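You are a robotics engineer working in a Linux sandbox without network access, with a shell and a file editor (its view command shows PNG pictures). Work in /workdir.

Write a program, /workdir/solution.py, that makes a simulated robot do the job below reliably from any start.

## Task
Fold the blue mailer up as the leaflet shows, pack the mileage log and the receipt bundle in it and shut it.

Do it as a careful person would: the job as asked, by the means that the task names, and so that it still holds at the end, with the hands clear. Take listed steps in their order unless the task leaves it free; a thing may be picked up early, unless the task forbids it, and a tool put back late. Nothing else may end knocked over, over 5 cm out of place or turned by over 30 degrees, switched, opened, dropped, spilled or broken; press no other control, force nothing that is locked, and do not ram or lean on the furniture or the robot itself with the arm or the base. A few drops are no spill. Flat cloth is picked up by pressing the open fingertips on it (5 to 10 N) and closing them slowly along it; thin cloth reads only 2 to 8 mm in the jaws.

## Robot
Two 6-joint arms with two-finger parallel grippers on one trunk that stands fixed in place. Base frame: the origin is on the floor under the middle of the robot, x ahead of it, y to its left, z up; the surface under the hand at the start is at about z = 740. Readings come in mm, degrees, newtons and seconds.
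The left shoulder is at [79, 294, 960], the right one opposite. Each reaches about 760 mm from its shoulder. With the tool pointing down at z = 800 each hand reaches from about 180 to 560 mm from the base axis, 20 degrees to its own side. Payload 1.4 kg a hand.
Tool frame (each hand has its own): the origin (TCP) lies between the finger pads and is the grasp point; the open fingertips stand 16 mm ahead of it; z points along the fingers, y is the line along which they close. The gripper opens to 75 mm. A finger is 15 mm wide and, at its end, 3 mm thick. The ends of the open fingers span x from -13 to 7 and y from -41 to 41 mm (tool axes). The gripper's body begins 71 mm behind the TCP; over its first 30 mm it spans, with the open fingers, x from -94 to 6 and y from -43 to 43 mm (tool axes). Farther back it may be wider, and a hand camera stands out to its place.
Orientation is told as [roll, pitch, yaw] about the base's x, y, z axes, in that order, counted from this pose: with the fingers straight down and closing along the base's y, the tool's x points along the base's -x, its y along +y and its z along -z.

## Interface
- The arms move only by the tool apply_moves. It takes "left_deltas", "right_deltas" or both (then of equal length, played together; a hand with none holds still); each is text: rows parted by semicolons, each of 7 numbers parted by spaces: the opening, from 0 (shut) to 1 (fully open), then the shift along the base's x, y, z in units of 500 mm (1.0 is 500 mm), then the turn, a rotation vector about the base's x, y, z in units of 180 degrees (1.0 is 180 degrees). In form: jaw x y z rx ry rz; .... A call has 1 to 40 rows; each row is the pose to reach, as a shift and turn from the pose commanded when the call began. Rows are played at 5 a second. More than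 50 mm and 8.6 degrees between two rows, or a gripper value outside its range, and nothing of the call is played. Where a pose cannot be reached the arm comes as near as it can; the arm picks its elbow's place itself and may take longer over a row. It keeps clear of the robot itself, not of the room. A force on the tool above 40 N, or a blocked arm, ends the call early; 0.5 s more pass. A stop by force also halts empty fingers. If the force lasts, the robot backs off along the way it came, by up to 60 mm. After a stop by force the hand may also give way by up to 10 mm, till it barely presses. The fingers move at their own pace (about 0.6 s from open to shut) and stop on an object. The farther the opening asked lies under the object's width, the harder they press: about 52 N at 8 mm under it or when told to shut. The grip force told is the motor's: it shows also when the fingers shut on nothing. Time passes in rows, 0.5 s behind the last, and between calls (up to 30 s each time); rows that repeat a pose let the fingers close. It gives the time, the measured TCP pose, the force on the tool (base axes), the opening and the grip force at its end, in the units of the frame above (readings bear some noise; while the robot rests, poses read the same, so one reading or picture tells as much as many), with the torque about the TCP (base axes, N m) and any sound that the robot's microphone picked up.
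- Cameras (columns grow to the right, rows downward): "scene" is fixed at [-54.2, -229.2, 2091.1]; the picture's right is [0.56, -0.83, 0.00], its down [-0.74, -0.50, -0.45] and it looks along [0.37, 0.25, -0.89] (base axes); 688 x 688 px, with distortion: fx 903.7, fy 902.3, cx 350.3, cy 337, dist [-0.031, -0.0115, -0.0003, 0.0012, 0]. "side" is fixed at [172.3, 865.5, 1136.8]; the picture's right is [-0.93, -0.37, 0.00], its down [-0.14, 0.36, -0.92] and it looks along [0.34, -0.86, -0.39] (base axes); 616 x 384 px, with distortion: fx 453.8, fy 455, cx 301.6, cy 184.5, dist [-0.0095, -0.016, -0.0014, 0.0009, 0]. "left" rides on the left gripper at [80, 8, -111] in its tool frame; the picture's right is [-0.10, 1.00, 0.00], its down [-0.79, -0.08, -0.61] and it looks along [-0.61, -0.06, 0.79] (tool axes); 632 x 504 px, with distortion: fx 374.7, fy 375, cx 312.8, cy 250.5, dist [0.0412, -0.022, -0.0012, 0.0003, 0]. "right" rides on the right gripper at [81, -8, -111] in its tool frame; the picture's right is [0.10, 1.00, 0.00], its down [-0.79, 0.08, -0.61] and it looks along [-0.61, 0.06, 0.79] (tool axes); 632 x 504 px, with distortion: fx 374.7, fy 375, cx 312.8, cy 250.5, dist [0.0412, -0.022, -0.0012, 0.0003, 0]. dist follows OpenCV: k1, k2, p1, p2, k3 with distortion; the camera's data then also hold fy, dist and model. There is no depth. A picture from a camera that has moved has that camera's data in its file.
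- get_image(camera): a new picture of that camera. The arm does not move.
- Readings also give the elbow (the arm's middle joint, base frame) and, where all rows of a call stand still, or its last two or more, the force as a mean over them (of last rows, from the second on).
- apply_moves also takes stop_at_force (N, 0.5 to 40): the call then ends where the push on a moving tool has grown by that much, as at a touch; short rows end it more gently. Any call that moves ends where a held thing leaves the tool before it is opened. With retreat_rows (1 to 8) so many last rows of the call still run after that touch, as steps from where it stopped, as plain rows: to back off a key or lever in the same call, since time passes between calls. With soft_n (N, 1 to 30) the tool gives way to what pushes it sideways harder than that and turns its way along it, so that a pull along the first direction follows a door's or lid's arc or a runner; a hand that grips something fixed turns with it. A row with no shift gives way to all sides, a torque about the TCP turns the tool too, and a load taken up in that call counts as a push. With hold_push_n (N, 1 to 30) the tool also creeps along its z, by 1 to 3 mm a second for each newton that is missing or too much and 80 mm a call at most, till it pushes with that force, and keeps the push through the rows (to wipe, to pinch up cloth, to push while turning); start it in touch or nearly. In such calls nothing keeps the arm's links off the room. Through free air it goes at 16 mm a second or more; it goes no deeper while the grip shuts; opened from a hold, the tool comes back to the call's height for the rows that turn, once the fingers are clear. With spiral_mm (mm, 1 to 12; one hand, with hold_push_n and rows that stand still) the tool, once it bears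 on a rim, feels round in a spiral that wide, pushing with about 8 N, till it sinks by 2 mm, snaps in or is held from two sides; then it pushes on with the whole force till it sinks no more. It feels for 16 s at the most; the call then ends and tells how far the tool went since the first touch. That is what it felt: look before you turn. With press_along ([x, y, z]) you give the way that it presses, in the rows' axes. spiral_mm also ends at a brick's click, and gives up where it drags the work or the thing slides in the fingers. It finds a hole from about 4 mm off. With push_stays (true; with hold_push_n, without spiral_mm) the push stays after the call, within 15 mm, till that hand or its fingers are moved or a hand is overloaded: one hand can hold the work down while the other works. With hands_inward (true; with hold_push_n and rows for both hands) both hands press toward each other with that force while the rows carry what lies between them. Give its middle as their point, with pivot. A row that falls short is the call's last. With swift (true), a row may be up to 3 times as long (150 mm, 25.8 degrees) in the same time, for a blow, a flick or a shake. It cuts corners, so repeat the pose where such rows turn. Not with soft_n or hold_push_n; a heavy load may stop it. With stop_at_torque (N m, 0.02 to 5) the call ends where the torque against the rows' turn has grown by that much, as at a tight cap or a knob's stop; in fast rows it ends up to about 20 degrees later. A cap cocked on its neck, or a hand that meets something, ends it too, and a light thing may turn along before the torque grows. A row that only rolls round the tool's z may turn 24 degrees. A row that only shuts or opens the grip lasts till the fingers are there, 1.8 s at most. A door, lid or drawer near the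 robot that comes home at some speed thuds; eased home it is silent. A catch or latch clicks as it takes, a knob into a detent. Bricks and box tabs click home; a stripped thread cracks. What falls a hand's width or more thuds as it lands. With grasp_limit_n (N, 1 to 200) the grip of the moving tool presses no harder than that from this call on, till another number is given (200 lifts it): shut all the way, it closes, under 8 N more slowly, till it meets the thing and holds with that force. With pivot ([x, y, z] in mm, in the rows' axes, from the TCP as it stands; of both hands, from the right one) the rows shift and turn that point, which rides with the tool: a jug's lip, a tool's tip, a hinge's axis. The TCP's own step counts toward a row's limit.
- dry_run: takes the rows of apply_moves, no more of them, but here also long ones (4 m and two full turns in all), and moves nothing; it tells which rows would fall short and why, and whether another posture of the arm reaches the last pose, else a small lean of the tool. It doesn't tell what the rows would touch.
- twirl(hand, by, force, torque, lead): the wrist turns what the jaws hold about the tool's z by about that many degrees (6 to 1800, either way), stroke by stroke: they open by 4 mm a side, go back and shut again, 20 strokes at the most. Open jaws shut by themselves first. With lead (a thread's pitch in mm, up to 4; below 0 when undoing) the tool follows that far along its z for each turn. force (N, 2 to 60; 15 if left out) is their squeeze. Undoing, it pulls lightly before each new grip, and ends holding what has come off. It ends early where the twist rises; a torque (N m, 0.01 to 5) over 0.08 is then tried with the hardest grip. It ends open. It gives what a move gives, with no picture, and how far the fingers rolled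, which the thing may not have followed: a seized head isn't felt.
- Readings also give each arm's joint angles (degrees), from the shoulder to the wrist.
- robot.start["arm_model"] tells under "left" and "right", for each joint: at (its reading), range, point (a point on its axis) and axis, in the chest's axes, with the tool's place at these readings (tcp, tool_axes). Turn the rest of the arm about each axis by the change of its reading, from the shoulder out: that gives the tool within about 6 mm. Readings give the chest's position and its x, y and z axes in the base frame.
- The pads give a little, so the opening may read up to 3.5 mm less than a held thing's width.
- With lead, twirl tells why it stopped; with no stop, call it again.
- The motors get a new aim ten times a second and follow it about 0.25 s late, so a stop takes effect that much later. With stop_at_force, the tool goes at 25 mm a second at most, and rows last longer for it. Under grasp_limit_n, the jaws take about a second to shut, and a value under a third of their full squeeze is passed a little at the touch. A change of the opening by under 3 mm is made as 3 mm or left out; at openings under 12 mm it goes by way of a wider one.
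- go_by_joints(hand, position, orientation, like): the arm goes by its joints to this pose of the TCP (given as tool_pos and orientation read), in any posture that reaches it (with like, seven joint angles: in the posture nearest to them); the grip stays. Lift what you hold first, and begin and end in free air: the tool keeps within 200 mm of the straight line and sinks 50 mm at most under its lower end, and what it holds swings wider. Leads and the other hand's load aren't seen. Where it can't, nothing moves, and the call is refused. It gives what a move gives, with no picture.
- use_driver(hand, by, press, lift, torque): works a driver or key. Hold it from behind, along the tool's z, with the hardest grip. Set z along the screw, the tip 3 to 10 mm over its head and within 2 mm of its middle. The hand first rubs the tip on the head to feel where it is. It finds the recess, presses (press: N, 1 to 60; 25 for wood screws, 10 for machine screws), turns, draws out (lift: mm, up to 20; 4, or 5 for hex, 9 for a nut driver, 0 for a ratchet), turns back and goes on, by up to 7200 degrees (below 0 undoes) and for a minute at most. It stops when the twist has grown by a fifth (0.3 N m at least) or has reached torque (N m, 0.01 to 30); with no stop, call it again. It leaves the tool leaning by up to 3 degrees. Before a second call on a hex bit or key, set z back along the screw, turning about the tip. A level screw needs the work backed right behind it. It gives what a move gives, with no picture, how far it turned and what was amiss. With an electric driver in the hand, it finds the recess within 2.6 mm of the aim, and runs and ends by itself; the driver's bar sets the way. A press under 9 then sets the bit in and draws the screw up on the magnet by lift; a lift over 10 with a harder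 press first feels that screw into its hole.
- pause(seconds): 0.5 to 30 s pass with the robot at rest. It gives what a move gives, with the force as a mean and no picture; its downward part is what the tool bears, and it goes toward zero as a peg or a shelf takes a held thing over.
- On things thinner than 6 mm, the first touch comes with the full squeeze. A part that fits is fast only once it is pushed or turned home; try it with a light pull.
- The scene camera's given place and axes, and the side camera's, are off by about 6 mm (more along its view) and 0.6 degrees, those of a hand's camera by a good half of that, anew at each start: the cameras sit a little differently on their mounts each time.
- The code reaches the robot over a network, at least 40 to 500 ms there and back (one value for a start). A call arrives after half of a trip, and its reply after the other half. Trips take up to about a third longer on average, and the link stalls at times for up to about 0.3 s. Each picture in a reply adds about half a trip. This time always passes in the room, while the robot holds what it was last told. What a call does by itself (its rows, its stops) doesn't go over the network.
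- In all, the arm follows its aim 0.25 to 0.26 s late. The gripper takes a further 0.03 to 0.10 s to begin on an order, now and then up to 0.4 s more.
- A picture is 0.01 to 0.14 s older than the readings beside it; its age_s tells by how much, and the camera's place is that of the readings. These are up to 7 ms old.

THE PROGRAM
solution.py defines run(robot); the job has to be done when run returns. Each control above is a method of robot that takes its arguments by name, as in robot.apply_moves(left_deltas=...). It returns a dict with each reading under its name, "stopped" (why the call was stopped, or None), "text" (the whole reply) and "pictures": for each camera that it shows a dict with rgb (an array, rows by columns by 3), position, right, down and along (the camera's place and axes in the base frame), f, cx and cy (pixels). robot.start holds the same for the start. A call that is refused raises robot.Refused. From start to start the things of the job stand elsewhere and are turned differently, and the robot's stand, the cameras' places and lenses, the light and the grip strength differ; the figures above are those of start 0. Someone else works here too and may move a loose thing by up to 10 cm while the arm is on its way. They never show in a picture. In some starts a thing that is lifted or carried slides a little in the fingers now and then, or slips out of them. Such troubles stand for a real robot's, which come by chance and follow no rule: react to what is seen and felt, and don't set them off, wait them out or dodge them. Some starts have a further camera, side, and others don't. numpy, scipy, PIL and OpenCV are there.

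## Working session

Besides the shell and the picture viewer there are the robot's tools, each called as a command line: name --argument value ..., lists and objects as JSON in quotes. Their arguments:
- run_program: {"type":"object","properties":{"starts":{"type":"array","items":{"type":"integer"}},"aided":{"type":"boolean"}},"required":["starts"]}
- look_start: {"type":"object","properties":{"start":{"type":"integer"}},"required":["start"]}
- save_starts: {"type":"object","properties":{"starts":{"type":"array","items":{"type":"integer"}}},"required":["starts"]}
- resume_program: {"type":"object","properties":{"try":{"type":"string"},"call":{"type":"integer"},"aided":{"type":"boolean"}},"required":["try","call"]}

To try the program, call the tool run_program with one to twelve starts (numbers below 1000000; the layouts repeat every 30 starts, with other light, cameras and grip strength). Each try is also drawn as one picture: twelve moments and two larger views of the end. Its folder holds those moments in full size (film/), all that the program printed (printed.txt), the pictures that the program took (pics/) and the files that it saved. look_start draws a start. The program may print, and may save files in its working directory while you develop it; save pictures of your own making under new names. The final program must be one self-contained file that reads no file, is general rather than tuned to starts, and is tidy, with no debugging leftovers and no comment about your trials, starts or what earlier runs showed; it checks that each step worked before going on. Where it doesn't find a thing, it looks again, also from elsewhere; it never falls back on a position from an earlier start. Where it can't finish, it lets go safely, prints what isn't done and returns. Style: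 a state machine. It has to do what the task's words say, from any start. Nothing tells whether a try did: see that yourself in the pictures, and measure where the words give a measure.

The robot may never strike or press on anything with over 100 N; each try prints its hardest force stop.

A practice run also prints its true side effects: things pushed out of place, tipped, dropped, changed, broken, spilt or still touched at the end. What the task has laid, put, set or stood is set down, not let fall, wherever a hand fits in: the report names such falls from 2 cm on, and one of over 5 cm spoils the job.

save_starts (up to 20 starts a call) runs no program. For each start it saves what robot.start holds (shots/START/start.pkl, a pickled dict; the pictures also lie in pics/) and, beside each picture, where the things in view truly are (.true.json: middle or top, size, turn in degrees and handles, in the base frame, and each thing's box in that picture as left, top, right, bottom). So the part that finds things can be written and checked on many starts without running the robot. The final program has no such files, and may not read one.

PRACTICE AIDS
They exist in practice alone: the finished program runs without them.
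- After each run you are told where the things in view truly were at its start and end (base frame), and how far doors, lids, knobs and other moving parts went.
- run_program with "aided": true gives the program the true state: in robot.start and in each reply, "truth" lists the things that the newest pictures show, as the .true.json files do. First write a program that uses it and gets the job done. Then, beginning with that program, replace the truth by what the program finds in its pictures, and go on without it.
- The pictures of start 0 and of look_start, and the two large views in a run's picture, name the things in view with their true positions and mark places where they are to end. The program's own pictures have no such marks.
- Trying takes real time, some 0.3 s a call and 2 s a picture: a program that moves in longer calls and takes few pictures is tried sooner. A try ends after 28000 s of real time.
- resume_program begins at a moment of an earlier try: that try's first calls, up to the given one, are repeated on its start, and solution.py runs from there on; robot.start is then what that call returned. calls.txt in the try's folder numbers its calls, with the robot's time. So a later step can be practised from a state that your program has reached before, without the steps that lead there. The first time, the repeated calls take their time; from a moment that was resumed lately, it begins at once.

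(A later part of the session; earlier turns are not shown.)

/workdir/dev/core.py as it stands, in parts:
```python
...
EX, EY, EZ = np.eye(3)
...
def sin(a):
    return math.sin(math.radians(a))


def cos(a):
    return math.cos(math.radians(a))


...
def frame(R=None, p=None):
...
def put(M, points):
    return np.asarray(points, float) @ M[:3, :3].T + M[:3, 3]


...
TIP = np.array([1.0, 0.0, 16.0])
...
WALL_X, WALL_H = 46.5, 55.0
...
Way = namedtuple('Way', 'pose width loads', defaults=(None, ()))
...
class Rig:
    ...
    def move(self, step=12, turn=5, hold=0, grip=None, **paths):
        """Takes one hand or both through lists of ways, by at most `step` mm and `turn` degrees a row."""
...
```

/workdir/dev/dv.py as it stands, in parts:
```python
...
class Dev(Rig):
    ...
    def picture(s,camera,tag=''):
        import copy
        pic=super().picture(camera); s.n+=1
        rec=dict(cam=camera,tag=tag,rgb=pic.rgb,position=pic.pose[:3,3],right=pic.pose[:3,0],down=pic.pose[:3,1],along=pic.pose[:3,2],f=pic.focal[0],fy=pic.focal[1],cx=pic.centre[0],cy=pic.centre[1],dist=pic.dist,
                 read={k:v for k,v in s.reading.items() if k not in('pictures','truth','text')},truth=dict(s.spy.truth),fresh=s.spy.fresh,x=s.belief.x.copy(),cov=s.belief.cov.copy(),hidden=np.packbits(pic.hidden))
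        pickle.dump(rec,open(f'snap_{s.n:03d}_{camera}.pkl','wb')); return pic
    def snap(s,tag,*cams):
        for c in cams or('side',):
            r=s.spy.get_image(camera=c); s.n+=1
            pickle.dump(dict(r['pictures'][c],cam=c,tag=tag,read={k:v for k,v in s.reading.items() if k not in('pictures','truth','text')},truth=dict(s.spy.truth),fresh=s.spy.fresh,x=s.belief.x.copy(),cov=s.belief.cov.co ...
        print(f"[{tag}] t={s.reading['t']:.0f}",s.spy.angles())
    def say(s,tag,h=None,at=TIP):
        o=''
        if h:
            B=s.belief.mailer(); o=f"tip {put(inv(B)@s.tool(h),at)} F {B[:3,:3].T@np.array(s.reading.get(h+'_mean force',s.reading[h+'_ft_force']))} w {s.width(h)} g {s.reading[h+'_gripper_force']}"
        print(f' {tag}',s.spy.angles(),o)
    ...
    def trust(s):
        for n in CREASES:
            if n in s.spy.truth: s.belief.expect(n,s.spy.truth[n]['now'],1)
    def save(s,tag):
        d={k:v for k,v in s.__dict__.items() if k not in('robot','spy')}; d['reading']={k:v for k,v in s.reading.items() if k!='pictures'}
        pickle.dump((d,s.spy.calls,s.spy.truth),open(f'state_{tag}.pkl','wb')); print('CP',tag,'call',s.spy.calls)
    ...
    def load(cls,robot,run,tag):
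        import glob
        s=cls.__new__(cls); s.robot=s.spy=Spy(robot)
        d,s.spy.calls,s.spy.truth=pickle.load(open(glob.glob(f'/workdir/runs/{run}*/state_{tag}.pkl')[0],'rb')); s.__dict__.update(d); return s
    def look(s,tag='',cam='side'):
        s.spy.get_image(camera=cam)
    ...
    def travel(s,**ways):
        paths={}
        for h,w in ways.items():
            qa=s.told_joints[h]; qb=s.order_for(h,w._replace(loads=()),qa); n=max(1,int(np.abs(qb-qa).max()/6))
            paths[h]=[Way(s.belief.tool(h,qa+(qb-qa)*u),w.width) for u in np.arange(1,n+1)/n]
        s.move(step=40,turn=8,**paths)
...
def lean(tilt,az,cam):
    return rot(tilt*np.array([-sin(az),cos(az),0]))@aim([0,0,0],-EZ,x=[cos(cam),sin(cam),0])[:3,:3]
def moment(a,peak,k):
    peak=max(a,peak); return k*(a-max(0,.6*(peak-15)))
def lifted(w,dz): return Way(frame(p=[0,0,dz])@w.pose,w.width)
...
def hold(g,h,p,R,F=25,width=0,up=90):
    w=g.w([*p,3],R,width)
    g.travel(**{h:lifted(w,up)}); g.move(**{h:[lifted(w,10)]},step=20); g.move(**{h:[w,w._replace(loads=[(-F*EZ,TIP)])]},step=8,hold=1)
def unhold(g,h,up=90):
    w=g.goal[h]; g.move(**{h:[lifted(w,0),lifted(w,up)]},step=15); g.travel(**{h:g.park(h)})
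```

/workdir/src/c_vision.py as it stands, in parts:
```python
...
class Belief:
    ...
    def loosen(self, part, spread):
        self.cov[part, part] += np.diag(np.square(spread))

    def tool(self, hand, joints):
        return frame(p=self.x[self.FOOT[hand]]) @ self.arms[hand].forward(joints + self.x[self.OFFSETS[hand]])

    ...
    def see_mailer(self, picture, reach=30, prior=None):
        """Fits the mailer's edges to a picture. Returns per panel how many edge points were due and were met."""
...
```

run_program --starts '[27,12]' --aided true

```text
start 27: the program ran to its end; ended at 77 s after 51 calls; force stops 0; side effects: none; picture: runs/027_start27/film.png
truly, at the start (base frame, mm): blue mailer middle [377.0, 93.0, 741.0], turned -98.0 degrees; mileage log middle [536.0, -284.0, 752.0], turned -127.0 degrees; blue mailer inside top [381.0, 93.0, 743.0], turned -98.0 degrees; receipt bundle middle [461.0, -219.0, 752.0], turned -136.0 degrees; blue mailer front wall middle [304.0, 103.0, 741.0], turned to 0.0 degrees (shut 90.0, open 0.0); blue mailer right front ear middle [292.0, 4.0, 741.0], turned to -0.0 degrees (shut 90.0, open 0.0); blue mailer right outer wall middle [362.0, -17.0, 741.0], turned to -0.0 degrees (shut 90.0, open 0.0); blue mailer left front ear middle [319.0, 202.0, 741.0], turned to -0.0 degrees (shut 90.0, open 0.0); blue mailer back wall middle [451.0, 83.0, 741.0], turned to -0.0 degrees (shut 90.0, open 0.0); blue mailer left outer wall middle [392.0, 203.0, 741.0], turned to -0.0 degrees (shut 90.0, open 0.0); blue mailer right wall top middle [358.0, -47.0, 741.0], turned to -0.0 degrees (shut 90.0, open 0.0); blue mailer right back ear middle [436.0, -15.0, 741.0], turned to 0.0 degrees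 (shut 90.0, open 0.0); blue mailer left wall top middle [396.0, 234.0, 741.0], turned to -0.0 degrees (shut 90.0, open 0.0); blue mailer right inner wall middle [354.0, -77.0, 741.0], turned to -0.0 degrees (shut 90.0, open 0.0); blue mailer left back ear middle [462.0, 183.0, 741.0], turned to 0.0 degrees (shut 90.0, open 0.0); blue mailer left inner wall middle [400.0, 264.0, 741.0], turned to -0.0 degrees (shut 90.0, open 0.0)
truly, at the end (base frame, mm): blue mailer middle [377.0, 93.0, 741.0], turned -98.0 degrees; mileage log middle [536.0, -284.0, 752.0], turned -127.0 degrees; blue mailer inside top [381.0, 93.0, 743.0], turned -98.0 degrees; receipt bundle middle [461.0, -219.0, 752.0], turned -136.0 degrees; blue mailer left front ear middle [319.0, 202.0, 741.0], turned to -0.0 degrees (shut 90.0, open 0.0); blue mailer left wall top middle [396.0, 234.0, 741.0], turned to -0.0 degrees (shut 90.0, open 0.0); blue mailer left outer wall middle [392.0, 203.0, 741.0], turned to -0.0 degrees (shut 90.0, open 0.0); blue mailer left inner wall middle [400.0, 264.0, 741.0], turned to -0.0 degrees (shut 90.0, open 0.0); blue mailer front wall middle [304.0, 103.0, 741.0], turned to 0.0 degrees (shut 90.0, open 0.0); blue mailer right inner wall middle [354.0, -77.0, 741.0], turned to -0.0 degrees (shut 90.0, open 0.0); blue mailer left back ear middle [462.0, 183.0, 741.0], turned to 0.0 degrees (shut 90.0, open 0.0); blue mailer right wall top middle [358.0, -47.0, 741.0], turned to -0.0 degrees (shut 90.0, open 0.0); records tray middle [499.0, -251.0, 745.0], turned -131.0 degrees; blue mailer back wall middle [451.0, 83.0, 741.0], turned to -0.0 degrees (shut 90.0, open 0.0); blue mailer right outer wall middle [362.0, -17.0, 741.0], turned to -0.0 degrees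 (shut 90.0, open 0.0); blue mailer right front ear middle [292.0, 4.0, 741.0], turned to -0.0 degrees (shut 90.0, open 0.0)
truly, parts that move: blue mailer front wall turns from 90 (shut) to 0 (open) degrees: 0 at the start, 0 to 0 on the way, 0 at the end; blue mailer right front ear turns from 90 (shut) to 0 (open) degrees: -0 at the start, -0 to -0 on the way, -0 at the end; blue mailer right outer wall turns from 90 (shut) to 0 (open) degrees: -0 at the start, -0 to -0 on the way, -0 at the end; blue mailer left front ear turns from 90 (shut) to 0 (open) degrees: -0 at the start, -0 to -0 on the way, -0 at the end; blue mailer back wall turns from 90 (shut) to 0 (open) degrees: -0 at the start, -0 to -0 on the way, -0 at the end; blue mailer left outer wall turns from 90 (shut) to 0 (open) degrees: -0 at the start, -0 to -0 on the way, -0 at the end; blue mailer right wall top turns from 90 (shut) to 0 (open) degrees: -0 at the start, -0 to -0 on the way, -0 at the end; blue mailer right back ear turns from 90 (shut) to 0 (open) degrees: 0 at the start, 0 to 0 on the way, 0 at the end

start 12: the program ran to its end; ended at 97 s after 51 calls; force stops 0; side effects: none; picture: runs/027_start12/film.png
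truly, at the start (base frame, mm): blue mailer middle [392.0, 59.0, 741.0], turned -96.0 degrees; mileage log middle [505.0, -246.0, 752.0], turned 102.0 degrees; blue mailer inside top [396.0, 59.0, 743.0], turned -96.0 degrees; receipt bundle middle [605.0, -232.0, 752.0], turned 93.0 degrees; blue mailer front wall middle [319.0, 67.0, 741.0], turned to 0.0 degrees (shut 90.0, open 0.0); blue mailer left front ear middle [331.0, 166.0, 741.0], turned to -0.0 degrees (shut 90.0, open 0.0); blue mailer left outer wall middle [405.0, 170.0, 741.0], turned to -0.0 degrees (shut 90.0, open 0.0); blue mailer left wall top middle [408.0, 200.0, 741.0], turned to -0.0 degrees (shut 90.0, open 0.0); blue mailer right front ear middle [309.0, -32.0, 741.0], turned to -0.0 degrees (shut 90.0, open 0.0); blue mailer left inner wall middle [411.0, 230.0, 741.0], turned to -0.0 degrees (shut 90.0, open 0.0); blue mailer back wall middle [466.0, 51.0, 741.0], turned to -0.0 degrees (shut 90.0, open 0.0); blue mailer left back ear middle [475.0, 150.0, 741.0], turned to 0.0 degrees (shut 90.0, open 0.0); blue mailer right outer wall middle [380.0, -51.0, 741.0], turned to -0.0 degrees (shut 90.0, open 0.0); blue mailer right wall top middle [377.0, -82.0, 741.0], turned to -0.0 degrees (shut 90.0, open 0.0); blue mailer right back ear middle [453.0, -48.0, 741.0], turned to 0.0 degrees (shut 90.0, open 0.0); blue mailer right inner wall middle [373.0, -112.0, 741.0], turned to -0.0 degrees (shut 90.0, open 0.0)
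truly, at the end (base frame, mm): blue mailer middle [392.0, 59.0, 741.0], turned -96.0 degrees; mileage log middle [505.0, -246.0, 752.0], turned 102.0 degrees; blue mailer inside top [396.0, 59.0, 743.0], turned -96.0 degrees; receipt bundle middle [605.0, -232.0, 752.0], turned 93.0 degrees; blue mailer left front ear middle [331.0, 166.0, 741.0], turned to -0.0 degrees (shut 90.0, open 0.0); blue mailer left wall top middle [408.0, 200.0, 741.0], turned to -0.0 degrees (shut 90.0, open 0.0); blue mailer left inner wall middle [411.0, 230.0, 741.0], turned to -0.0 degrees (shut 90.0, open 0.0); blue mailer left outer wall middle [405.0, 170.0, 741.0], turned to -0.0 degrees (shut 90.0, open 0.0); blue mailer right inner wall middle [373.0, -112.0, 741.0], turned to -0.0 degrees (shut 90.0, open 0.0); blue mailer right wall top middle [377.0, -82.0, 741.0], turned to -0.0 degrees (shut 90.0, open 0.0); blue mailer front wall middle [319.0, 67.0, 741.0], turned to 0.0 degrees (shut 90.0, open 0.0); blue mailer right outer wall middle [380.0, -51.0, 741.0], turned to -0.0 degrees (shut 90.0, open 0.0); blue mailer right front ear middle [309.0, -32.0, 741.0], turned to -0.0 degrees (shut 90.0, open 0.0); blue mailer left back ear middle [475.0, 150.0, 741.0], turned to 0.0 degrees (shut 90.0, open 0.0); blue mailer right back ear middle [453.0, -48.0, 741.0], turned to 0.0 degrees (shut 90.0, open 0.0); blue mailer back wall middle [466.0, 51.0, 741.0], turned to -0.0 degrees (shut 90.0, open 0.0)
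truly, parts that move: blue mailer front wall turns from 90 (shut) to 0 (open) degrees: 0 at the start, 0 to 0 on the way, 0 at the end; blue mailer left front ear turns from 90 (shut) to 0 (open) degrees: -0 at the start, -0 to -0 on the way, -0 at the end; blue mailer left outer wall turns from 90 (shut) to 0 (open) degrees: -0 at the start, -0 to -0 on the way, -0 at the end; blue mailer left wall top turns from 90 (shut) to 0 (open) degrees: -0 at the start, -0 to -0 on the way, -0 at the end; blue mailer right front ear turns from 90 (shut) to 0 (open) degrees: -0 at the start, -0 to -0 on the way, -0 at the end; blue mailer left inner wall turns from 90 (shut) to 0 (open) degrees: -0 at the start, -0 to -0 on the way, -0 at the end; blue mailer back wall turns from 90 (shut) to 0 (open) degrees: -0 at the start, -0 to -0 on the way, -0 at the end; blue mailer left back ear turns from 90 (shut) to 0 (open) degrees: 0 at the start, 0 to 0 on the way, 0 at the end
```

```bash
cd /workdir/dev; cat > lagfit.py <<'E'
import pickle,glob,numpy as np
np.set_printoptions(precision=2,suppress=True,linewidth=200)
for f in sorted(glob.glob('../runs/*/lag.pkl')):
    L=pickle.load(open(f,'rb'))
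    for h in('left','right'):
        t0,r0,t1,r1,rj=[np.array([l[h][k] for l in L]) for k in range(5)]
        lag=t1-r1; d=r1-r0; print(f,h)
        for j in range(6):
            m=np.abs(d[:,j])>.3; A=np.c_[np.sign(d[:,j]),np.eye(3)[np.arange(48)//16]]
            c=np.linalg.lstsq(A[m],lag[m,j],rcond=None)[0]; print('  j',j,m.sum(),c,'raw',lag[:,j].std().round(2),'res',(lag[m,j]-A[m]@c).std().round(2))
E
python3 lagfit.py
```

```text
../runs/027_start12/lag.pkl left
  j 0 38 [ 0.1   0.01  0.01 -0.09] raw 0.15 res 0.11
  j 1 40 [ 0.33 -0.01  0.    0.02] raw 0.35 res 0.16
  j 2 46 [ 0.23 -0.03 -0.09 -0.02] raw 0.31 res 0.2
  j 3 46 [ 0.28 -0.02  0.03 -0.04] raw 0.36 res 0.22
  j 4 41 [ 0.28  0.   -0.03 -0.06] raw 0.29 res 0.12
  j 5 43 [ 0.21 -0.06 -0.02 -0.03] raw 0.26 res 0.17
../runs/027_start12/lag.pkl right
  j 0 40 [ 0.13  0.08  0.03 -0.08] raw 0.18 res 0.13
  j 1 43 [ 0.34  0.06  0.03 -0.1 ] raw 0.37 res 0.16
  j 2 47 [ 0.28 -0.08 -0.06  0.05] raw 0.35 res 0.21
  j 3 43 [ 0.38 -0.01  0.04 -0.04] raw 0.42 res 0.22
  j 4 44 [0.32 0.05 0.04 0.01] raw 0.33 res 0.13
  j 5 41 [ 0.26  0.02  0.02 -0.03] raw 0.29 res 0.14
../runs/027_start27/lag.pkl left
  j 0 38 [ 0.15  0.01 -0.04  0.02] raw 0.22 res 0.18
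  j 1 43 [ 0.3  -0.14  0.12  0.06] raw 0.36 res 0.19
  j 2 48 [ 0.25 -0.02 -0.24 -0.07] raw 0.35 res 0.23
  j 3 44 [0.32 0.07 0.28 0.04] raw 0.42 res 0.26
  j 4 42 [ 0.25  0.01 -0.04  0.  ] raw 0.28 res 0.15
  j 5 41 [ 0.15  0.   -0.05  0.06] raw 0.25 res 0.18
../runs/027_start27/lag.pkl right
  j 0 40 [ 0.18 -0.05  0.05 -0.17] raw 0.27 res 0.2
  j 1 43 [ 0.33  0.03  0.04 -0.07] raw 0.37 res 0.19
  j 2 47 [ 0.24 -0.08 -0.13 -0.07] raw 0.34 res 0.24
  j 3 43 [0.29 0.01 0.11 0.02] raw 0.35 res 0.21
  j 4 44 [ 0.26 -0.04  0.01 -0.02] raw 0.29 res 0.12
  j 5 43 [ 0.19 -0.03  0.05 -0.11] raw 0.3 res 0.23
```

```bash
cd /workdir/dev; python3 - <<'E'
import pickle,glob,numpy as np
np.set_printoptions(precision=2,suppress=True,linewidth=220)
L=pickle.load(open('../runs/027_start27/lag.pkl','rb'))
t0,r0,t1,r1,rj=[np.array([l['left'][k] for l in L]) for k in range(5)]
for i in list(range(1,16)): print(i%2,'d',r1[i]-r0[i],'lag',t1[i]-r1[i],'rj',r1[i]-rj[i])
E
```

```text
1 d [-0.78 -5.71  9.84 -8.09 -6.33  1.52] lag [-0.26 -0.67  0.15  0.02 -0.42  0.11] rj [ 0.01  0.06 -0.06  0.07  0.03  0.11]
0 d [ 7.91 -4.14  3.61  1.15  2.97  6.21] lag [ 0.36 -0.25 -0.15  0.79  0.39  0.41] rj [ 0.02  0.02  0.05 -0.08 -0.    0.12]
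1 d [-3.05  0.08 -2.26 -3.13 -0.05  0.2 ] lag [ 0.3   0.1  -0.43 -0.11 -0.08  0.64] rj [ 0.07 -0.   -0.01  0.09 -0.06  0.02]
0 d [ -5.68   9.53 -10.8    8.86   1.66  -6.14] lag [-0.17  0.17 -0.48  0.51  0.19  0.02] rj [-0.02  0.03 -0.01  0.06  0.   -0.02]
1 d [ 2.26 -1.13  5.92 -5.6   1.4   2.18] lag [ 0.16 -0.69  0.34 -0.39  0.19  0.27] rj [-0.06 -0.    0.01 -0.04 -0.    0.06]
0 d [-5.15 -7.67  4.18 -0.6  -7.13 -0.96] lag [-0.28 -0.27  0.12  0.03 -0.24 -0.31] rj [-0.01  0.03 -0.02 -0.05 -0.03  0.  ]
1 d [ 2.23  9.25 -8.05  1.99  2.69 -5.29] lag [-0.04  0.08  0.07  0.16  0.26 -0.41] rj [-0.08  0.07 -0.07  0.05 -0.04  0.01]
0 d [ 1.58 -5.64  9.61 -7.64 -0.55 -0.22] lag [ 0.25 -0.5   0.3  -0.35  0.    0.13] rj [ 0.    0.04  0.05  0.01  0.   -0.  ]
1 d [  0.15   6.24 -10.67   5.28   0.43   0.15] lag [-0.03  0.21 -0.14  0.46  0.09 -0.13] rj [-0.05  0.07 -0.02 -0.02 -0.07  0.04]
0 d [ 0.71 11.19 -6.82  6.27 -3.61  7.84] lag [ 0.03  0.2  -0.03  0.03 -0.26 -0.15] rj [ 0.06 -0.03 -0.05  0.06  0.02 -0.02]
1 d [  0.06 -18.02  13.99  -5.51   7.43   0.05] lag [ 0.21 -0.28  0.03 -0.07  0.32  0.17] rj [ 0.02 -0.06  0.05 -0.05 -0.05 -0.06]
0 d [-0.72  2.15 -3.23  1.19 -3.53 -3.44] lag [-0.05  0.17 -0.08  0.27 -0.19  0.01] rj [ 0.   -0.01  0.01 -0.06  0.02  0.  ]
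1 d [ 0.03 -0.02  1.95 -0.69  0.1  -0.77] lag [ 0.   -0.13  0.17 -0.24  0.04 -0.06] rj [-0.06 -0.03 -0.04  0.04 -0.07 -0.07]
0 d [ 0.12 -0.4  -0.53  0.52 -0.03 -0.17] lag [ 0.09 -0.54 -0.3   0.12  0.11 -0.09] rj [-0.04 -0.03  0.03 -0.03 -0.01 -0.04]
1 d [-1.72  0.59 -0.68 -0.08 -2.5  -0.61] lag [-0.16  0.31 -0.42  0.09 -0.26 -0.14] rj [ 0.04 -0.03 -0.05 -0.02 -0.    0.05]
```

```bash
cd /workdir/dev; cat >> dv.py <<'E'
def settle(g,h,w,up=12,n=2):
    """comes down on a way, again with the miss taken out; returns the correction"""
    fix=np.zeros(3)
    for i in range(n):
        v=Way(frame(p=fix)@w.pose,w.width); g.move(**{h:[lifted(v,up),v]},step=7,hold=1)
        miss=put(w.pose,TIP)-put(g.tool(h),TIP); print('   miss',miss)
        if norm(miss[:2])<1: break
        fix=fix+miss*[1,1,0]
    return fix
def edge_lift(g,h,hinge,out,length,cam,top=45,N=12,k=5.5,gap=6,tilt=13,down=4,precise=False,side=0):
    b=g.belief; hinge=np.array([*hinge,0.]); out=np.array([*out,0.]); az=np.degrees(np.arctan2(out[1],out[0])); R=lean(tilt,az,cam)
    def way(a,gap=0,N=0,T=0,dz=0):
        d=out*cos(a)+EZ*sin(a); n=EZ*cos(a)-out*sin(a)
        return g.w(hinge+(length+gap+1.7)*d+(.4+dz)*EZ,R,0,loads=[(-N*d+T*n,TIP)])
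    w=way(0,gap); g.travel(**{h:lifted(w,70)}); g.move(**{h:[lifted(w,20)]},hold=1)
    b.loosen(b.PLACE,[1.5,1.5,.5]); b.see_mailer(g.picture(h))
    fix=settle(g,h,way(0,gap,dz=5)) if precise else np.zeros(3)
    sh=lambda w:w._replace(pose=frame(p=fix)@w.pose)
    g.move(**{h:[sh(way(0,gap)),sh(way(0,gap,0,-down)),sh(way(0,0,N,-down))]},step=7,hold=1); g.say('bite',h)
    g.move(**{h:[sh(way(a,0,N,moment(a,0,k)/length)) for a in np.arange(0,top+1,5)]},step=12); g.look(); g.say('top',h)
    g.move(**{h:[way(top*.6,0,N*.3),way(top*.5,14),lifted(way(top*.5,14),50)]}); g.snap('end',h); g.trust()
E
cat > exp.py <<'E'
from dv import *
def run(robot):
    g=Dev.load(robot,'020','cal'); b=g.belief
    hold(g,'right',(0,-25),lean(30,270,270),25,width=44); g.say('hold','right')
    edge_lift(g,'left',(0,142),(0,1),56,180,k=1.6,top=60)
    edge_lift(g,'left',(-WALL_X,45),(-1,0),55,90)
    unhold(g,'right'); hold(g,'right',(-22,50),lean(35,270,270),25,width=44); g.say('hold','right')
    edge_lift(g,'left',(WALL_X,92),(1,0),52.6,90,gap=2,precise=True)
    g.save('a')
E
python3 fake.py | cut -c1-170 | tail -32
```

```text
hold  R [  0. -25.   3.] q[ 45.  55.  98.  26.  76. -32.]: b=-1f
bite  L [ -0.  199.7   0.4] q[ -1.  43. 104.  38.  66.  -8.]: liw=1f  R [  0. -25.   3.] q[ 45.  55.  98.  26.  76. -32.]: b=-1f
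top  L [ -0.  170.9  50.4] q[  2.  36. 104.  41.  72.  -6.]:   R [  0. -25.   3.] q[ 45.  55.  98.  26.  76. -32.]: b=-1f
end  L [  0.  204.1  86.2] q[ -4.  31.  97.  51.  77. -12.]:   R [  0. -25.   3.] q[ 45.  55.  98.  26.  76. -32.]: b=-1f
bite  L [-103.2   45.     0.4] q[ 49.  20. 140.  -7. 105. -51.]: fw=-2f  R [  0. -25.   3.] q[ 45.  55.  98.  26.  76. -32.]: b=-1f
top  L [-86.6  45.   40.5] q[ 46.  14. 136.   6. 102. -53.]:   R [  0. -25.   3.] q[ 45.  55.  98.  26.  76. -32.]: b=-1f
end  L [-111.8   45.    77.5] q[ 51.   3. 138.  27.  99. -47.]:   R [  0. -25.   3.] q[ 45.  55.  98.  26.  76. -32.]: b=-1f
hold  L [-111.8   45.    77.5] q[ 51.   3. 138.  27.  99. -47.]:   R [-22.  50.   3.] q[ 52.  63.  88.  27.  77. -25.]: b=-1f fw=-1f
   miss [0. 0. 0.]
bite  L [100.8  92.    0.4] q[ 22.  69.  58.  85.  83. -73.]: lbe=-2f llw=1f  R [-22.  50.   3.] q[ 52.  63.  88.  27.  77. -25.]: b=-1f fw=-1f
top  L [84.9 92.  38.8] q[ 23.  62.  64.  83.  82. -73.]:   R [-22.  50.   3.] q[ 52.  63.  88.  27.  77. -25.]: b=-1f fw=-1f
end  L [109.6  92.   76.5] q[ 21.  65.  40.  85.  87. -76.]:   R [-22.  50.   3.] q[ 52.  63.  88.  27.  77. -25.]: b=-1f fw=-1f
```

resume_program --try "020_start27" --call 25 --aided true

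```text
start 27: the program ran to its end; ended at 84 s after 16 calls; force stops 0; side effects: records box is still touched; records box front is still touched; picture: runs/028_start27/film.png
truly, at the start (base frame, mm): blue mailer middle [377.0, 93.0, 741.0], turned -98.0 degrees; mileage log middle [536.0, -284.0, 752.0], turned -127.0 degrees; blue mailer inside top [381.0, 93.0, 743.0], turned -98.0 degrees; receipt bundle middle [461.0, -219.0, 752.0], turned -136.0 degrees; blue mailer front wall middle [304.0, 103.0, 741.0], turned to 0.0 degrees (shut 90.0, open 0.0); blue mailer right front ear middle [292.0, 4.0, 741.0], turned to -0.0 degrees (shut 90.0, open 0.0); blue mailer right outer wall middle [362.0, -17.0, 741.0], turned to -0.0 degrees (shut 90.0, open 0.0); blue mailer left front ear middle [319.0, 202.0, 741.0], turned to -0.0 degrees (shut 90.0, open 0.0); blue mailer back wall middle [451.0, 83.0, 741.0], turned to -0.0 degrees (shut 90.0, open 0.0); blue mailer left outer wall middle [392.0, 203.0, 741.0], turned to -0.0 degrees (shut 90.0, open 0.0); blue mailer right wall top middle [358.0, -47.0, 741.0], turned to -0.0 degrees (shut 90.0, open 0.0); blue mailer right back ear middle [436.0, -15.0, 741.0], turned to 0.0 degrees (shut 90.0, open 0.0); blue mailer left wall top middle [396.0, 234.0, 741.0], turned to -0.0 degrees (shut 90.0, open 0.0); blue mailer right inner wall middle [354.0, -77.0, 741.0], turned to -0.0 degrees (shut 90.0, open 0.0); blue mailer left back ear middle [462.0, 183.0, 741.0], turned to 0.0 degrees (shut 90.0, open 0.0); blue mailer left inner wall middle [400.0, 264.0, 741.0], turned to -0.0 degrees (shut 90.0, open 0.0)
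truly, at the end (base frame, mm): blue mailer middle [382.0, 92.0, 741.0], turned -100.0 degrees; mileage log middle [536.0, -284.0, 752.0], turned -127.0 degrees; blue mailer inside top [386.0, 91.0, 743.0], turned -100.0 degrees; receipt bundle middle [461.0, -219.0, 752.0], turned -136.0 degrees; blue mailer front wall middle [309.0, 104.0, 742.0], turned to 0.2 degrees (shut 90.0, open 0.0); blue mailer left front ear middle [328.0, 202.0, 742.0], turned to 0.0 degrees (shut 90.0, open 0.0); blue mailer right outer wall middle [363.0, -18.0, 742.0], turned to 0.1 degrees (shut 90.0, open 0.0); blue mailer back wall middle [455.0, 79.0, 742.0], turned to 0.0 degrees (shut 90.0, open 0.0); blue mailer right back ear middle [436.0, -19.0, 742.0], turned to 0.0 degrees (shut 90.0, open 0.0); blue mailer right front ear middle [293.0, 6.0, 742.0], turned to 0.0 degrees (shut 90.0, open 0.0); blue mailer right wall top middle [358.0, -48.0, 742.0], turned to -0.0 degrees (shut 90.0, open 0.0); blue mailer left outer wall middle [401.0, 201.0, 742.0], turned to 0.3 degrees (shut 90.0, open 0.0); blue mailer right inner wall middle [352.0, -78.0, 742.0], turned to -0.0 degrees (shut 90.0, open 0.0); blue mailer lid middle [526.0, 66.0, 742.0], turned to -0.0 degrees (shut 90.0, open 0.0); blue mailer left wall top middle [406.0, 231.0, 742.0], turned to -1.0 degrees (shut 90.0, open 0.0); blue mailer left back ear middle [471.0, 177.0, 742.0], turned to 0.0 degrees (shut 90.0, open 0.0)
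truly, parts that move: blue mailer front wall turns from 90 (shut) to 0 (open) degrees: 0 at the start, 0 to 0.2 on the way, 0.2 at the end; blue mailer right front ear turns from 90 (shut) to 0 (open) degrees: -0 at the start, -0 to -0 on the way, 0 at the end; blue mailer right outer wall turns from 90 (shut) to 0 (open) degrees: -0 at the start, -0 to 0.1 on the way, 0.1 at the end; blue mailer left front ear turns from 90 (shut) to 0 (open) degrees: -0 at the start, -0 to -0 on the way, 0 at the end; blue mailer back wall turns from 90 (shut) to 0 (open) degrees: -0 at the start, -0 to -0 on the way, 0 at the end; blue mailer left outer wall turns from 90 (shut) to 0 (open) degrees: -0 at the start, -0 to 0.5 on the way, 0.3 at the end; blue mailer right wall top turns from 90 (shut) to 0 (open) degrees: -0 at the start, -0 to -0 on the way, -0 at the end; blue mailer right back ear turns from 90 (shut) to 0 (open) degrees: 0 at the start, 0 to 0 on the way, 0 at the end
```

```bash
/workdir/lg | cut -c1-200
```

```text
/workdir/runs/028_start27
 hold box [377.0, 93.0] -8 tilt 0  tip [ -3.2 -33.6  -0. ] F [-0.9 -1.2 25.6] w 44.3 g 0.1
 bite box [377.0, 93.0] -8 tilt 0  tip [ -2.4 197.    2.7] F [-0.1 13.5  4.8] w 0.0 g 42.0
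 top box [377.0, 93.0] -8 tilt 0 lwt=-1 tip [ -3.4 152.1  35.8] F [ 2.   1.5 -0.8] w 0.0 g 42.0
[end] t=72 box [377.0, 93.0] -8 tilt 0 lwt=-1
 bite box [378.0, 93.0] -8 tilt 0 lwt=-1 tip [-99.1  46.4   5.8] F [-12.3  -1.2   6.7] w 0.0 g 41.4
   >> 84.4 ['left hand out of reach, approached as far as the arm can: row 1 (row 1: the arm would meet the other arm; short by 8.0 mm and 2.0 degrees)']
 ~~~~~~~~~^^^^^^^^^^^^^^^^^^^^^^^^^^^^^^^^^^^^
  File "/workdir/dev/dv.py", line 148, in edge_lift
    g.move(**{h:[sh(way(a,0,N,moment(a,0,k)/length)) for a in np.arange(0,top+1,5)]},step=12); g.look(); g.say('top',h)
    ~~~~~~^^^^^^^^^^^^^^^^^^^^^^^^^^^^^^^^^^^^^^^^^^^^^^^^^^^^^^^^^^^^^^^^^^^^^^^^^^^^^^^^^^^
  File "/workdir/dev/core.py", line 587, in move
    self.play({hand: rows[hand][first:first + 40] for hand in paths}, grip)
    ~~~~~~~~~^^^^^^^^^^^^^^^^^^^^^^^^^^^^^^^^^^^^^^^^^^^^^^^^^^^^^^^^^^^^^^
  File "/workdir/dev/core.py", line 604, in play
    raise Trouble(f'a move was cut short: {self.reading["stopped"] or "out of reach"}')
core.Trouble: a move was cut short: out of reach
```

```bash
cd /workdir; ls; ls src dev runs | head -100; wc -l src/*.py dev/*.py; cat solution.py; cat lg
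```

```text
dev
lg
pics
runs
shots
solution.py
src
start0
dev:
__pycache__
avg.py
cal22.pkl
calfit.py
calfit2.py
clear.py
core.py
dv.py
exp.py
fake.py
fitk.py
lagfit.py
lib.py
mk.py
rect.py
sheet.py
t1.py
t2.py
t3.py
tips.py
top.py
vis0.py

runs:
003_start0
004_start0
005_start22
006_start22
007_start22
008_start22
009_start22
010_start22
011_start22
012_start22
013_start22
014_start22
015_start22
016_start22
017_start27
018_start27
019_start27
020_start27
021_start27
022_start27
023_start27
024_start27
025_start27
026_start27
027_start12
027_start27
028_start27

src:
a_geom.py
b_mailer.py
c_vision.py
d_rig.py
  125 src/a_geom.py
  118 src/b_mailer.py
  269 src/c_vision.py
  104 src/d_rig.py
   17 dev/avg.py
   36 dev/calfit.py
   40 dev/calfit2.py
   45 dev/clear.py
  616 dev/core.py
  149 dev/dv.py
    9 dev/exp.py
   26 dev/fake.py
   11 dev/fitk.py
   10 dev/lagfit.py
  131 dev/lib.py
    3 dev/mk.py
   18 dev/rect.py
   25 dev/sheet.py
   21 dev/t1.py
    9 dev/t2.py
   17 dev/t3.py
   16 dev/tips.py
   12 dev/top.py
   66 dev/vis0.py
 1893 total
import sys; sys.path.insert(0,'/workdir/dev')
import exp
def run(robot):
    import io, contextlib, traceback
    with open('log.txt','w') as f, contextlib.redirect_stdout(f):
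        try: exp.run(robot)
        except Exception: print(traceback.format_exc()[-700:])
#!/bin/bash
d=$(ls -d /workdir/runs/* | tail -1); echo $d; cat $d/log.txt
```

```bash
cd /workdir; cat src/a_geom.py src/b_mailer.py
```

```text
import math
from collections import namedtuple

import cv2
import numpy as np
from numpy.linalg import inv, norm

TABLE = 740.0
HANDS = ('left', 'right')
OTHER = {'left': 'right', 'right': 'left'}
SIDE = {'left': 1, 'right': -1}
EX, EY, EZ = np.eye(3)


class Trouble(Exception):
    """A step did not work out."""


# ---------------------------------------------------------------- geometry (mm, degrees)

def sin(a):
    return math.sin(math.radians(a))


def cos(a):
    return math.cos(math.radians(a))


def unit(v):
    v = np.asarray(v, float)
    return v / norm(v, axis=-1, keepdims=True)


def rot(vector):
    return cv2.Rodrigues(np.radians(np.asarray(vector, float)))[0]


def rotvec(R):
    return np.degrees(cv2.Rodrigues(np.ascontiguousarray(R[:3, :3]))[0].ravel())


def frame(R=None, p=None):
    M = np.eye(4)
    if R is not None:
        M[:3, :3] = R
    if p is not None:
        M[:3, 3] = p
    return M


def about(point, vector):
    R = rot(vector)
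    return frame(R, point - R @ point)


def put(M, points):
    return np.asarray(points, float) @ M[:3, :3].T + M[:3, 3]


def between(A, B, s):
    return frame(rot(s * rotvec(B[:3, :3] @ A[:3, :3].T)) @ A[:3, :3], A[:3, 3] + s * (B[:3, 3] - A[:3, 3]))


def apart(A, B):
    return norm(A[:3, 3] - B[:3, 3]), norm(rotvec(A[:3, :3] @ B[:3, :3].T))


def squared_up(R):
    u, _, vt = np.linalg.svd(R)
    return u @ vt


DOWN = np.diag([-1.0, 1.0, -1.0])


def from_rpy(rpy):
    return rot(EZ * rpy[2]) @ rot(EY * rpy[1]) @ rot(EX * rpy[0]) @ DOWN


# ---------------------------------------------------------------- arm

JOINTS = [0, 1, 3, 4, 5, 6]
SERVO_STIFFNESS = np.array([80, 80, 80, 10, 10, 10.0])  # N m per radian
TIP = np.array([1.0, 0.0, 16.0])


class Arm:
    """Kinematics of one arm as its motors read it."""

    def __init__(self, model, chest):
        self.at = np.array(model['at'], float)[JOINTS]
        self.limits = np.array(model['range'], float)[JOINTS]
        self.points = np.array(model['point'], float)[JOINTS] + chest
        self.axes = unit(np.array(model['axis'], float)[JOINTS])
        self.tool = frame(squared_up(np.array(model['tool_axes'], float).T), np.array(model['tcp']) + chest)

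    def chain(self, q):
        """Tool pose, and a point on and the direction of each joint's axis."""
        M, points, axes = np.eye(4), [], []
        for point, axis, turn in zip(self.points, self.axes, q - self.at):
            points.append(put(M, point))
            axes.append(M[:3, :3] @ axis)
            M = M @ about(point, axis * turn)
        return M @ self.tool, np.array(points), np.array(axes)

    def forward(self, q):
        return self.chain(q)[0]

    def solve(self, pose, q):
        """Joint angles near q for a pose, and what is left of the error."""
        for _ in range(40):
            M, points, axes = self.chain(q)
            error = np.r_[pose[:3, 3] - M[:3, 3], 200 * np.radians(rotvec(pose[:3, :3] @ M[:3, :3].T))]
            if np.abs(error).max() < 0.03:
                break
            J = np.vstack([np.cross(axes, M[:3, 3] - points).T, 200 * axes.T])
            step = np.degrees(np.linalg.solve(J.T @ J + 25 * np.eye(6), J.T @ error))
            q = np.clip(q + step * min(1, 25 / np.abs(step).max()), *self.limits.T)
        return q, norm(error)

    def give(self, q, force, at):
        """How far the soft joints give way while the tool's point `at` pushes with a force."""
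        M, points, axes = self.chain(q)
        return np.degrees(np.cross(axes, put(M, at) - points) @ force / 1000 / SERVO_STIFFNESS)


# ---------------------------------------------------------------- mailer
# Its frame: origin under the middle of the base, x toward the lid, y to the left, z up.

CARD = 3.0
WALL_X, WALL_H = 46.5, 55.0
EAR_Y, OUTER_Y, TOP_Y, INNER_Y, STRIP_END = 79.9, 83.3, 138.3, 145.2, 198.0
LID_X, TUCK_X, WING_Y = 101.5, 191.0, 72.0

# hinge: a point of the crease; out: the way the panel runs from it; cuts: its cut edges, counterclockwise.
Panel = namedtuple('Panel', 'parent hinge out outline cuts')


def both_sides(half):
    return [(x, -y) for x, y in half[::-1] if y] + half


def build_panels():
    panels = {}

    def add(name, parent, hinge, out, cuts, sx=1, sy=1):
        cuts = [np.array(cut, float)[::sx * sy] * [sx, sy] for cut in cuts[::sx * sy]]
        panels[name] = Panel(parent, np.array([hinge[0] * sx, hinge[1] * sy, CARD / 2]),
                             np.array([out[0] * sx, out[1] * sy, 0.0]), np.vstack(cuts), cuts)

    def corners(*points):
        return [[p] for p in points]

    add('base', None, (0, 0), (1, 0),
        corners((WALL_X, -OUTER_Y), (WALL_X, OUTER_Y), (-WALL_X, OUTER_Y), (-WALL_X, -OUTER_Y)))
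    rim = both_sides([(90.7, 0), (91.5, 4.2), (93.8, 7.8), (97.3, 10.1), (101.5, 11), (101.5, EAR_Y)])
    add('front wall', 'base', (WALL_X, 0), (1, 0), [[(WALL_X, -EAR_Y)], rim, [(WALL_X, EAR_Y)]], sx=-1)
    add('back wall', 'base', (WALL_X, 0), (1, 0),
        corners((WALL_X, -EAR_Y), (LID_X, -EAR_Y), (LID_X, EAR_Y), (WALL_X, EAR_Y)))
    add('lid', 'back wall', (LID_X, 0), (1, 0),
        corners((LID_X, -WING_Y), (TUCK_X, -WING_Y), (TUCK_X, WING_Y), (LID_X, WING_Y)))
    add('tuck flap', 'lid', (TUCK_X, 0), (1, 0),
        [both_sides([(241, 43), (238.7, 53), (233.5, 60.5), (226, 65.4), (217, 67), (TUCK_X, 67)])])
    ear = [(99.3, EAR_Y), (98.6, 97), (84, 122), (54, 122), (50, 118), (50, EAR_Y)]
    wing = [(185.3, WING_Y), (170, 117.5), (143, 117.5), (135, 112.5), (128, 107.5), (121, 101.8), (115.5, 96.3),
            (111, 90.5), (107.8, 85.5), (105.6, 79), (104.8, WING_Y)]
    for hand, s in SIDE.items():
        add(hand + ' front ear', 'front wall', (0, EAR_Y), (0, 1), [ear], sx=-1, sy=s)
        add(hand + ' back ear', 'back wall', (0, EAR_Y), (0, 1), [ear], sy=s)
        add(hand + ' lid wing', 'lid', (0, WING_Y), (0, 1), [wing], sy=s)
        add(hand + ' outer wall', 'base', (0, OUTER_Y), (0, 1),
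            [[(48, OUTER_Y), (48, TOP_Y)], [(-48, TOP_Y), (-48, OUTER_Y)]], sy=s)
        add(hand + ' wall top', hand + ' outer wall', (0, TOP_Y), (0, 1),
            [[(44, TOP_Y), (44, INNER_Y)], [(-44, INNER_Y), (-44, TOP_Y)]], sy=s)
        add(hand + ' inner wall', hand + ' wall top', (0, INNER_Y), (0, 1),
            [[(44, INNER_Y), (41, STRIP_END), (11, STRIP_END)], [(-11, STRIP_END), (-41, STRIP_END), (-44, INNER_Y)]],
            sy=s)
    return panels


PANELS = build_panels()
NAMES = list(PANELS)
CREASES = NAMES[1:]


def lineage(name):
    return [] if name == 'base' else lineage(PANELS[name].parent) + [name]


def unfolded(angles):
    """Each panel's pose in the mailer's frame, given the fold angles by name."""
    poses = {'base': np.eye(4)}
    for name in CREASES:
        panel = PANELS[name]
        poses[name] = poses[panel.parent] @ about(panel.hinge, np.cross(panel.out, EZ) * angles.get(name, 0))
    return poses


def edge_samples(spacing=4.0):
    """Points along all cut edges of the flat blank: panel number, place, outward direction."""
    which, places, outward = [], [], []
    slots = [np.array([(-11, s * 76.3 - 2.5), (-11, s * 76.3 + 2.5), (11, s * 76.3 + 2.5), (11, s * 76.3 - 2.5),
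                       (-11, s * 76.3 - 2.5)]) for s in (1, -1)]
    for k, name in enumerate(NAMES):
        for cut in slots if name == 'base' else PANELS[name].cuts:
            for a, b in zip(cut, cut[1:]):
                n = max(1, int(norm(b - a) / spacing))
                for i in range(n):
                    which.append(k)
                    places.append([*(a + (b - a) * (i + 0.5) / n), CARD / 2])
                    outward.append(np.cross([*unit(b - a), 0], EZ))
    return np.array(which), np.array(places), np.array(outward)


def panel_map():
    """The flat blank at two pixels a millimetre, each pixel holding its panel's number (255 outside)."""
    image = np.full((1000, 1000), 255, np.uint8)
    for k, name in enumerate(NAMES):
        cv2.fillPoly(image, [np.round((PANELS[name].outline + 250) * 2).astype(np.int32)], k)
    return image


EDGE_PANEL, EDGE_PLACE, EDGE_OUT = edge_samples()
PANEL_MAP = panel_map()
CARRIED = np.array([[crease in lineage(name) for crease in CREASES] for name in NAMES])


def panel_at(points):
    index = np.clip(np.round((points[..., :2] + 250) * 2), 0, 999).astype(int)
    return PANEL_MAP[index[..., 1], index[..., 0]]


def first_hit(poses, eye, targets):
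    """For rays from the eye: the share of the way to each target at which they meet a panel, and which."""
    share, which = np.full(len(targets), np.inf), np.full(len(targets), -1)
    for k, name in enumerate(NAMES):
        back = inv(poses[name])
        start, way = put(back, eye), (targets - eye) @ back[:3, :3].T
        s = (CARD / 2 - start[2]) / np.where(np.abs(way[:, 2]) < 1e-6, 1e-6, way[:, 2])
        hit = (s > 0) & (s < share) & (panel_at(start + way * s[:, None]) == k)
        share[hit], which[hit] = s[hit], k
    return share, which
```

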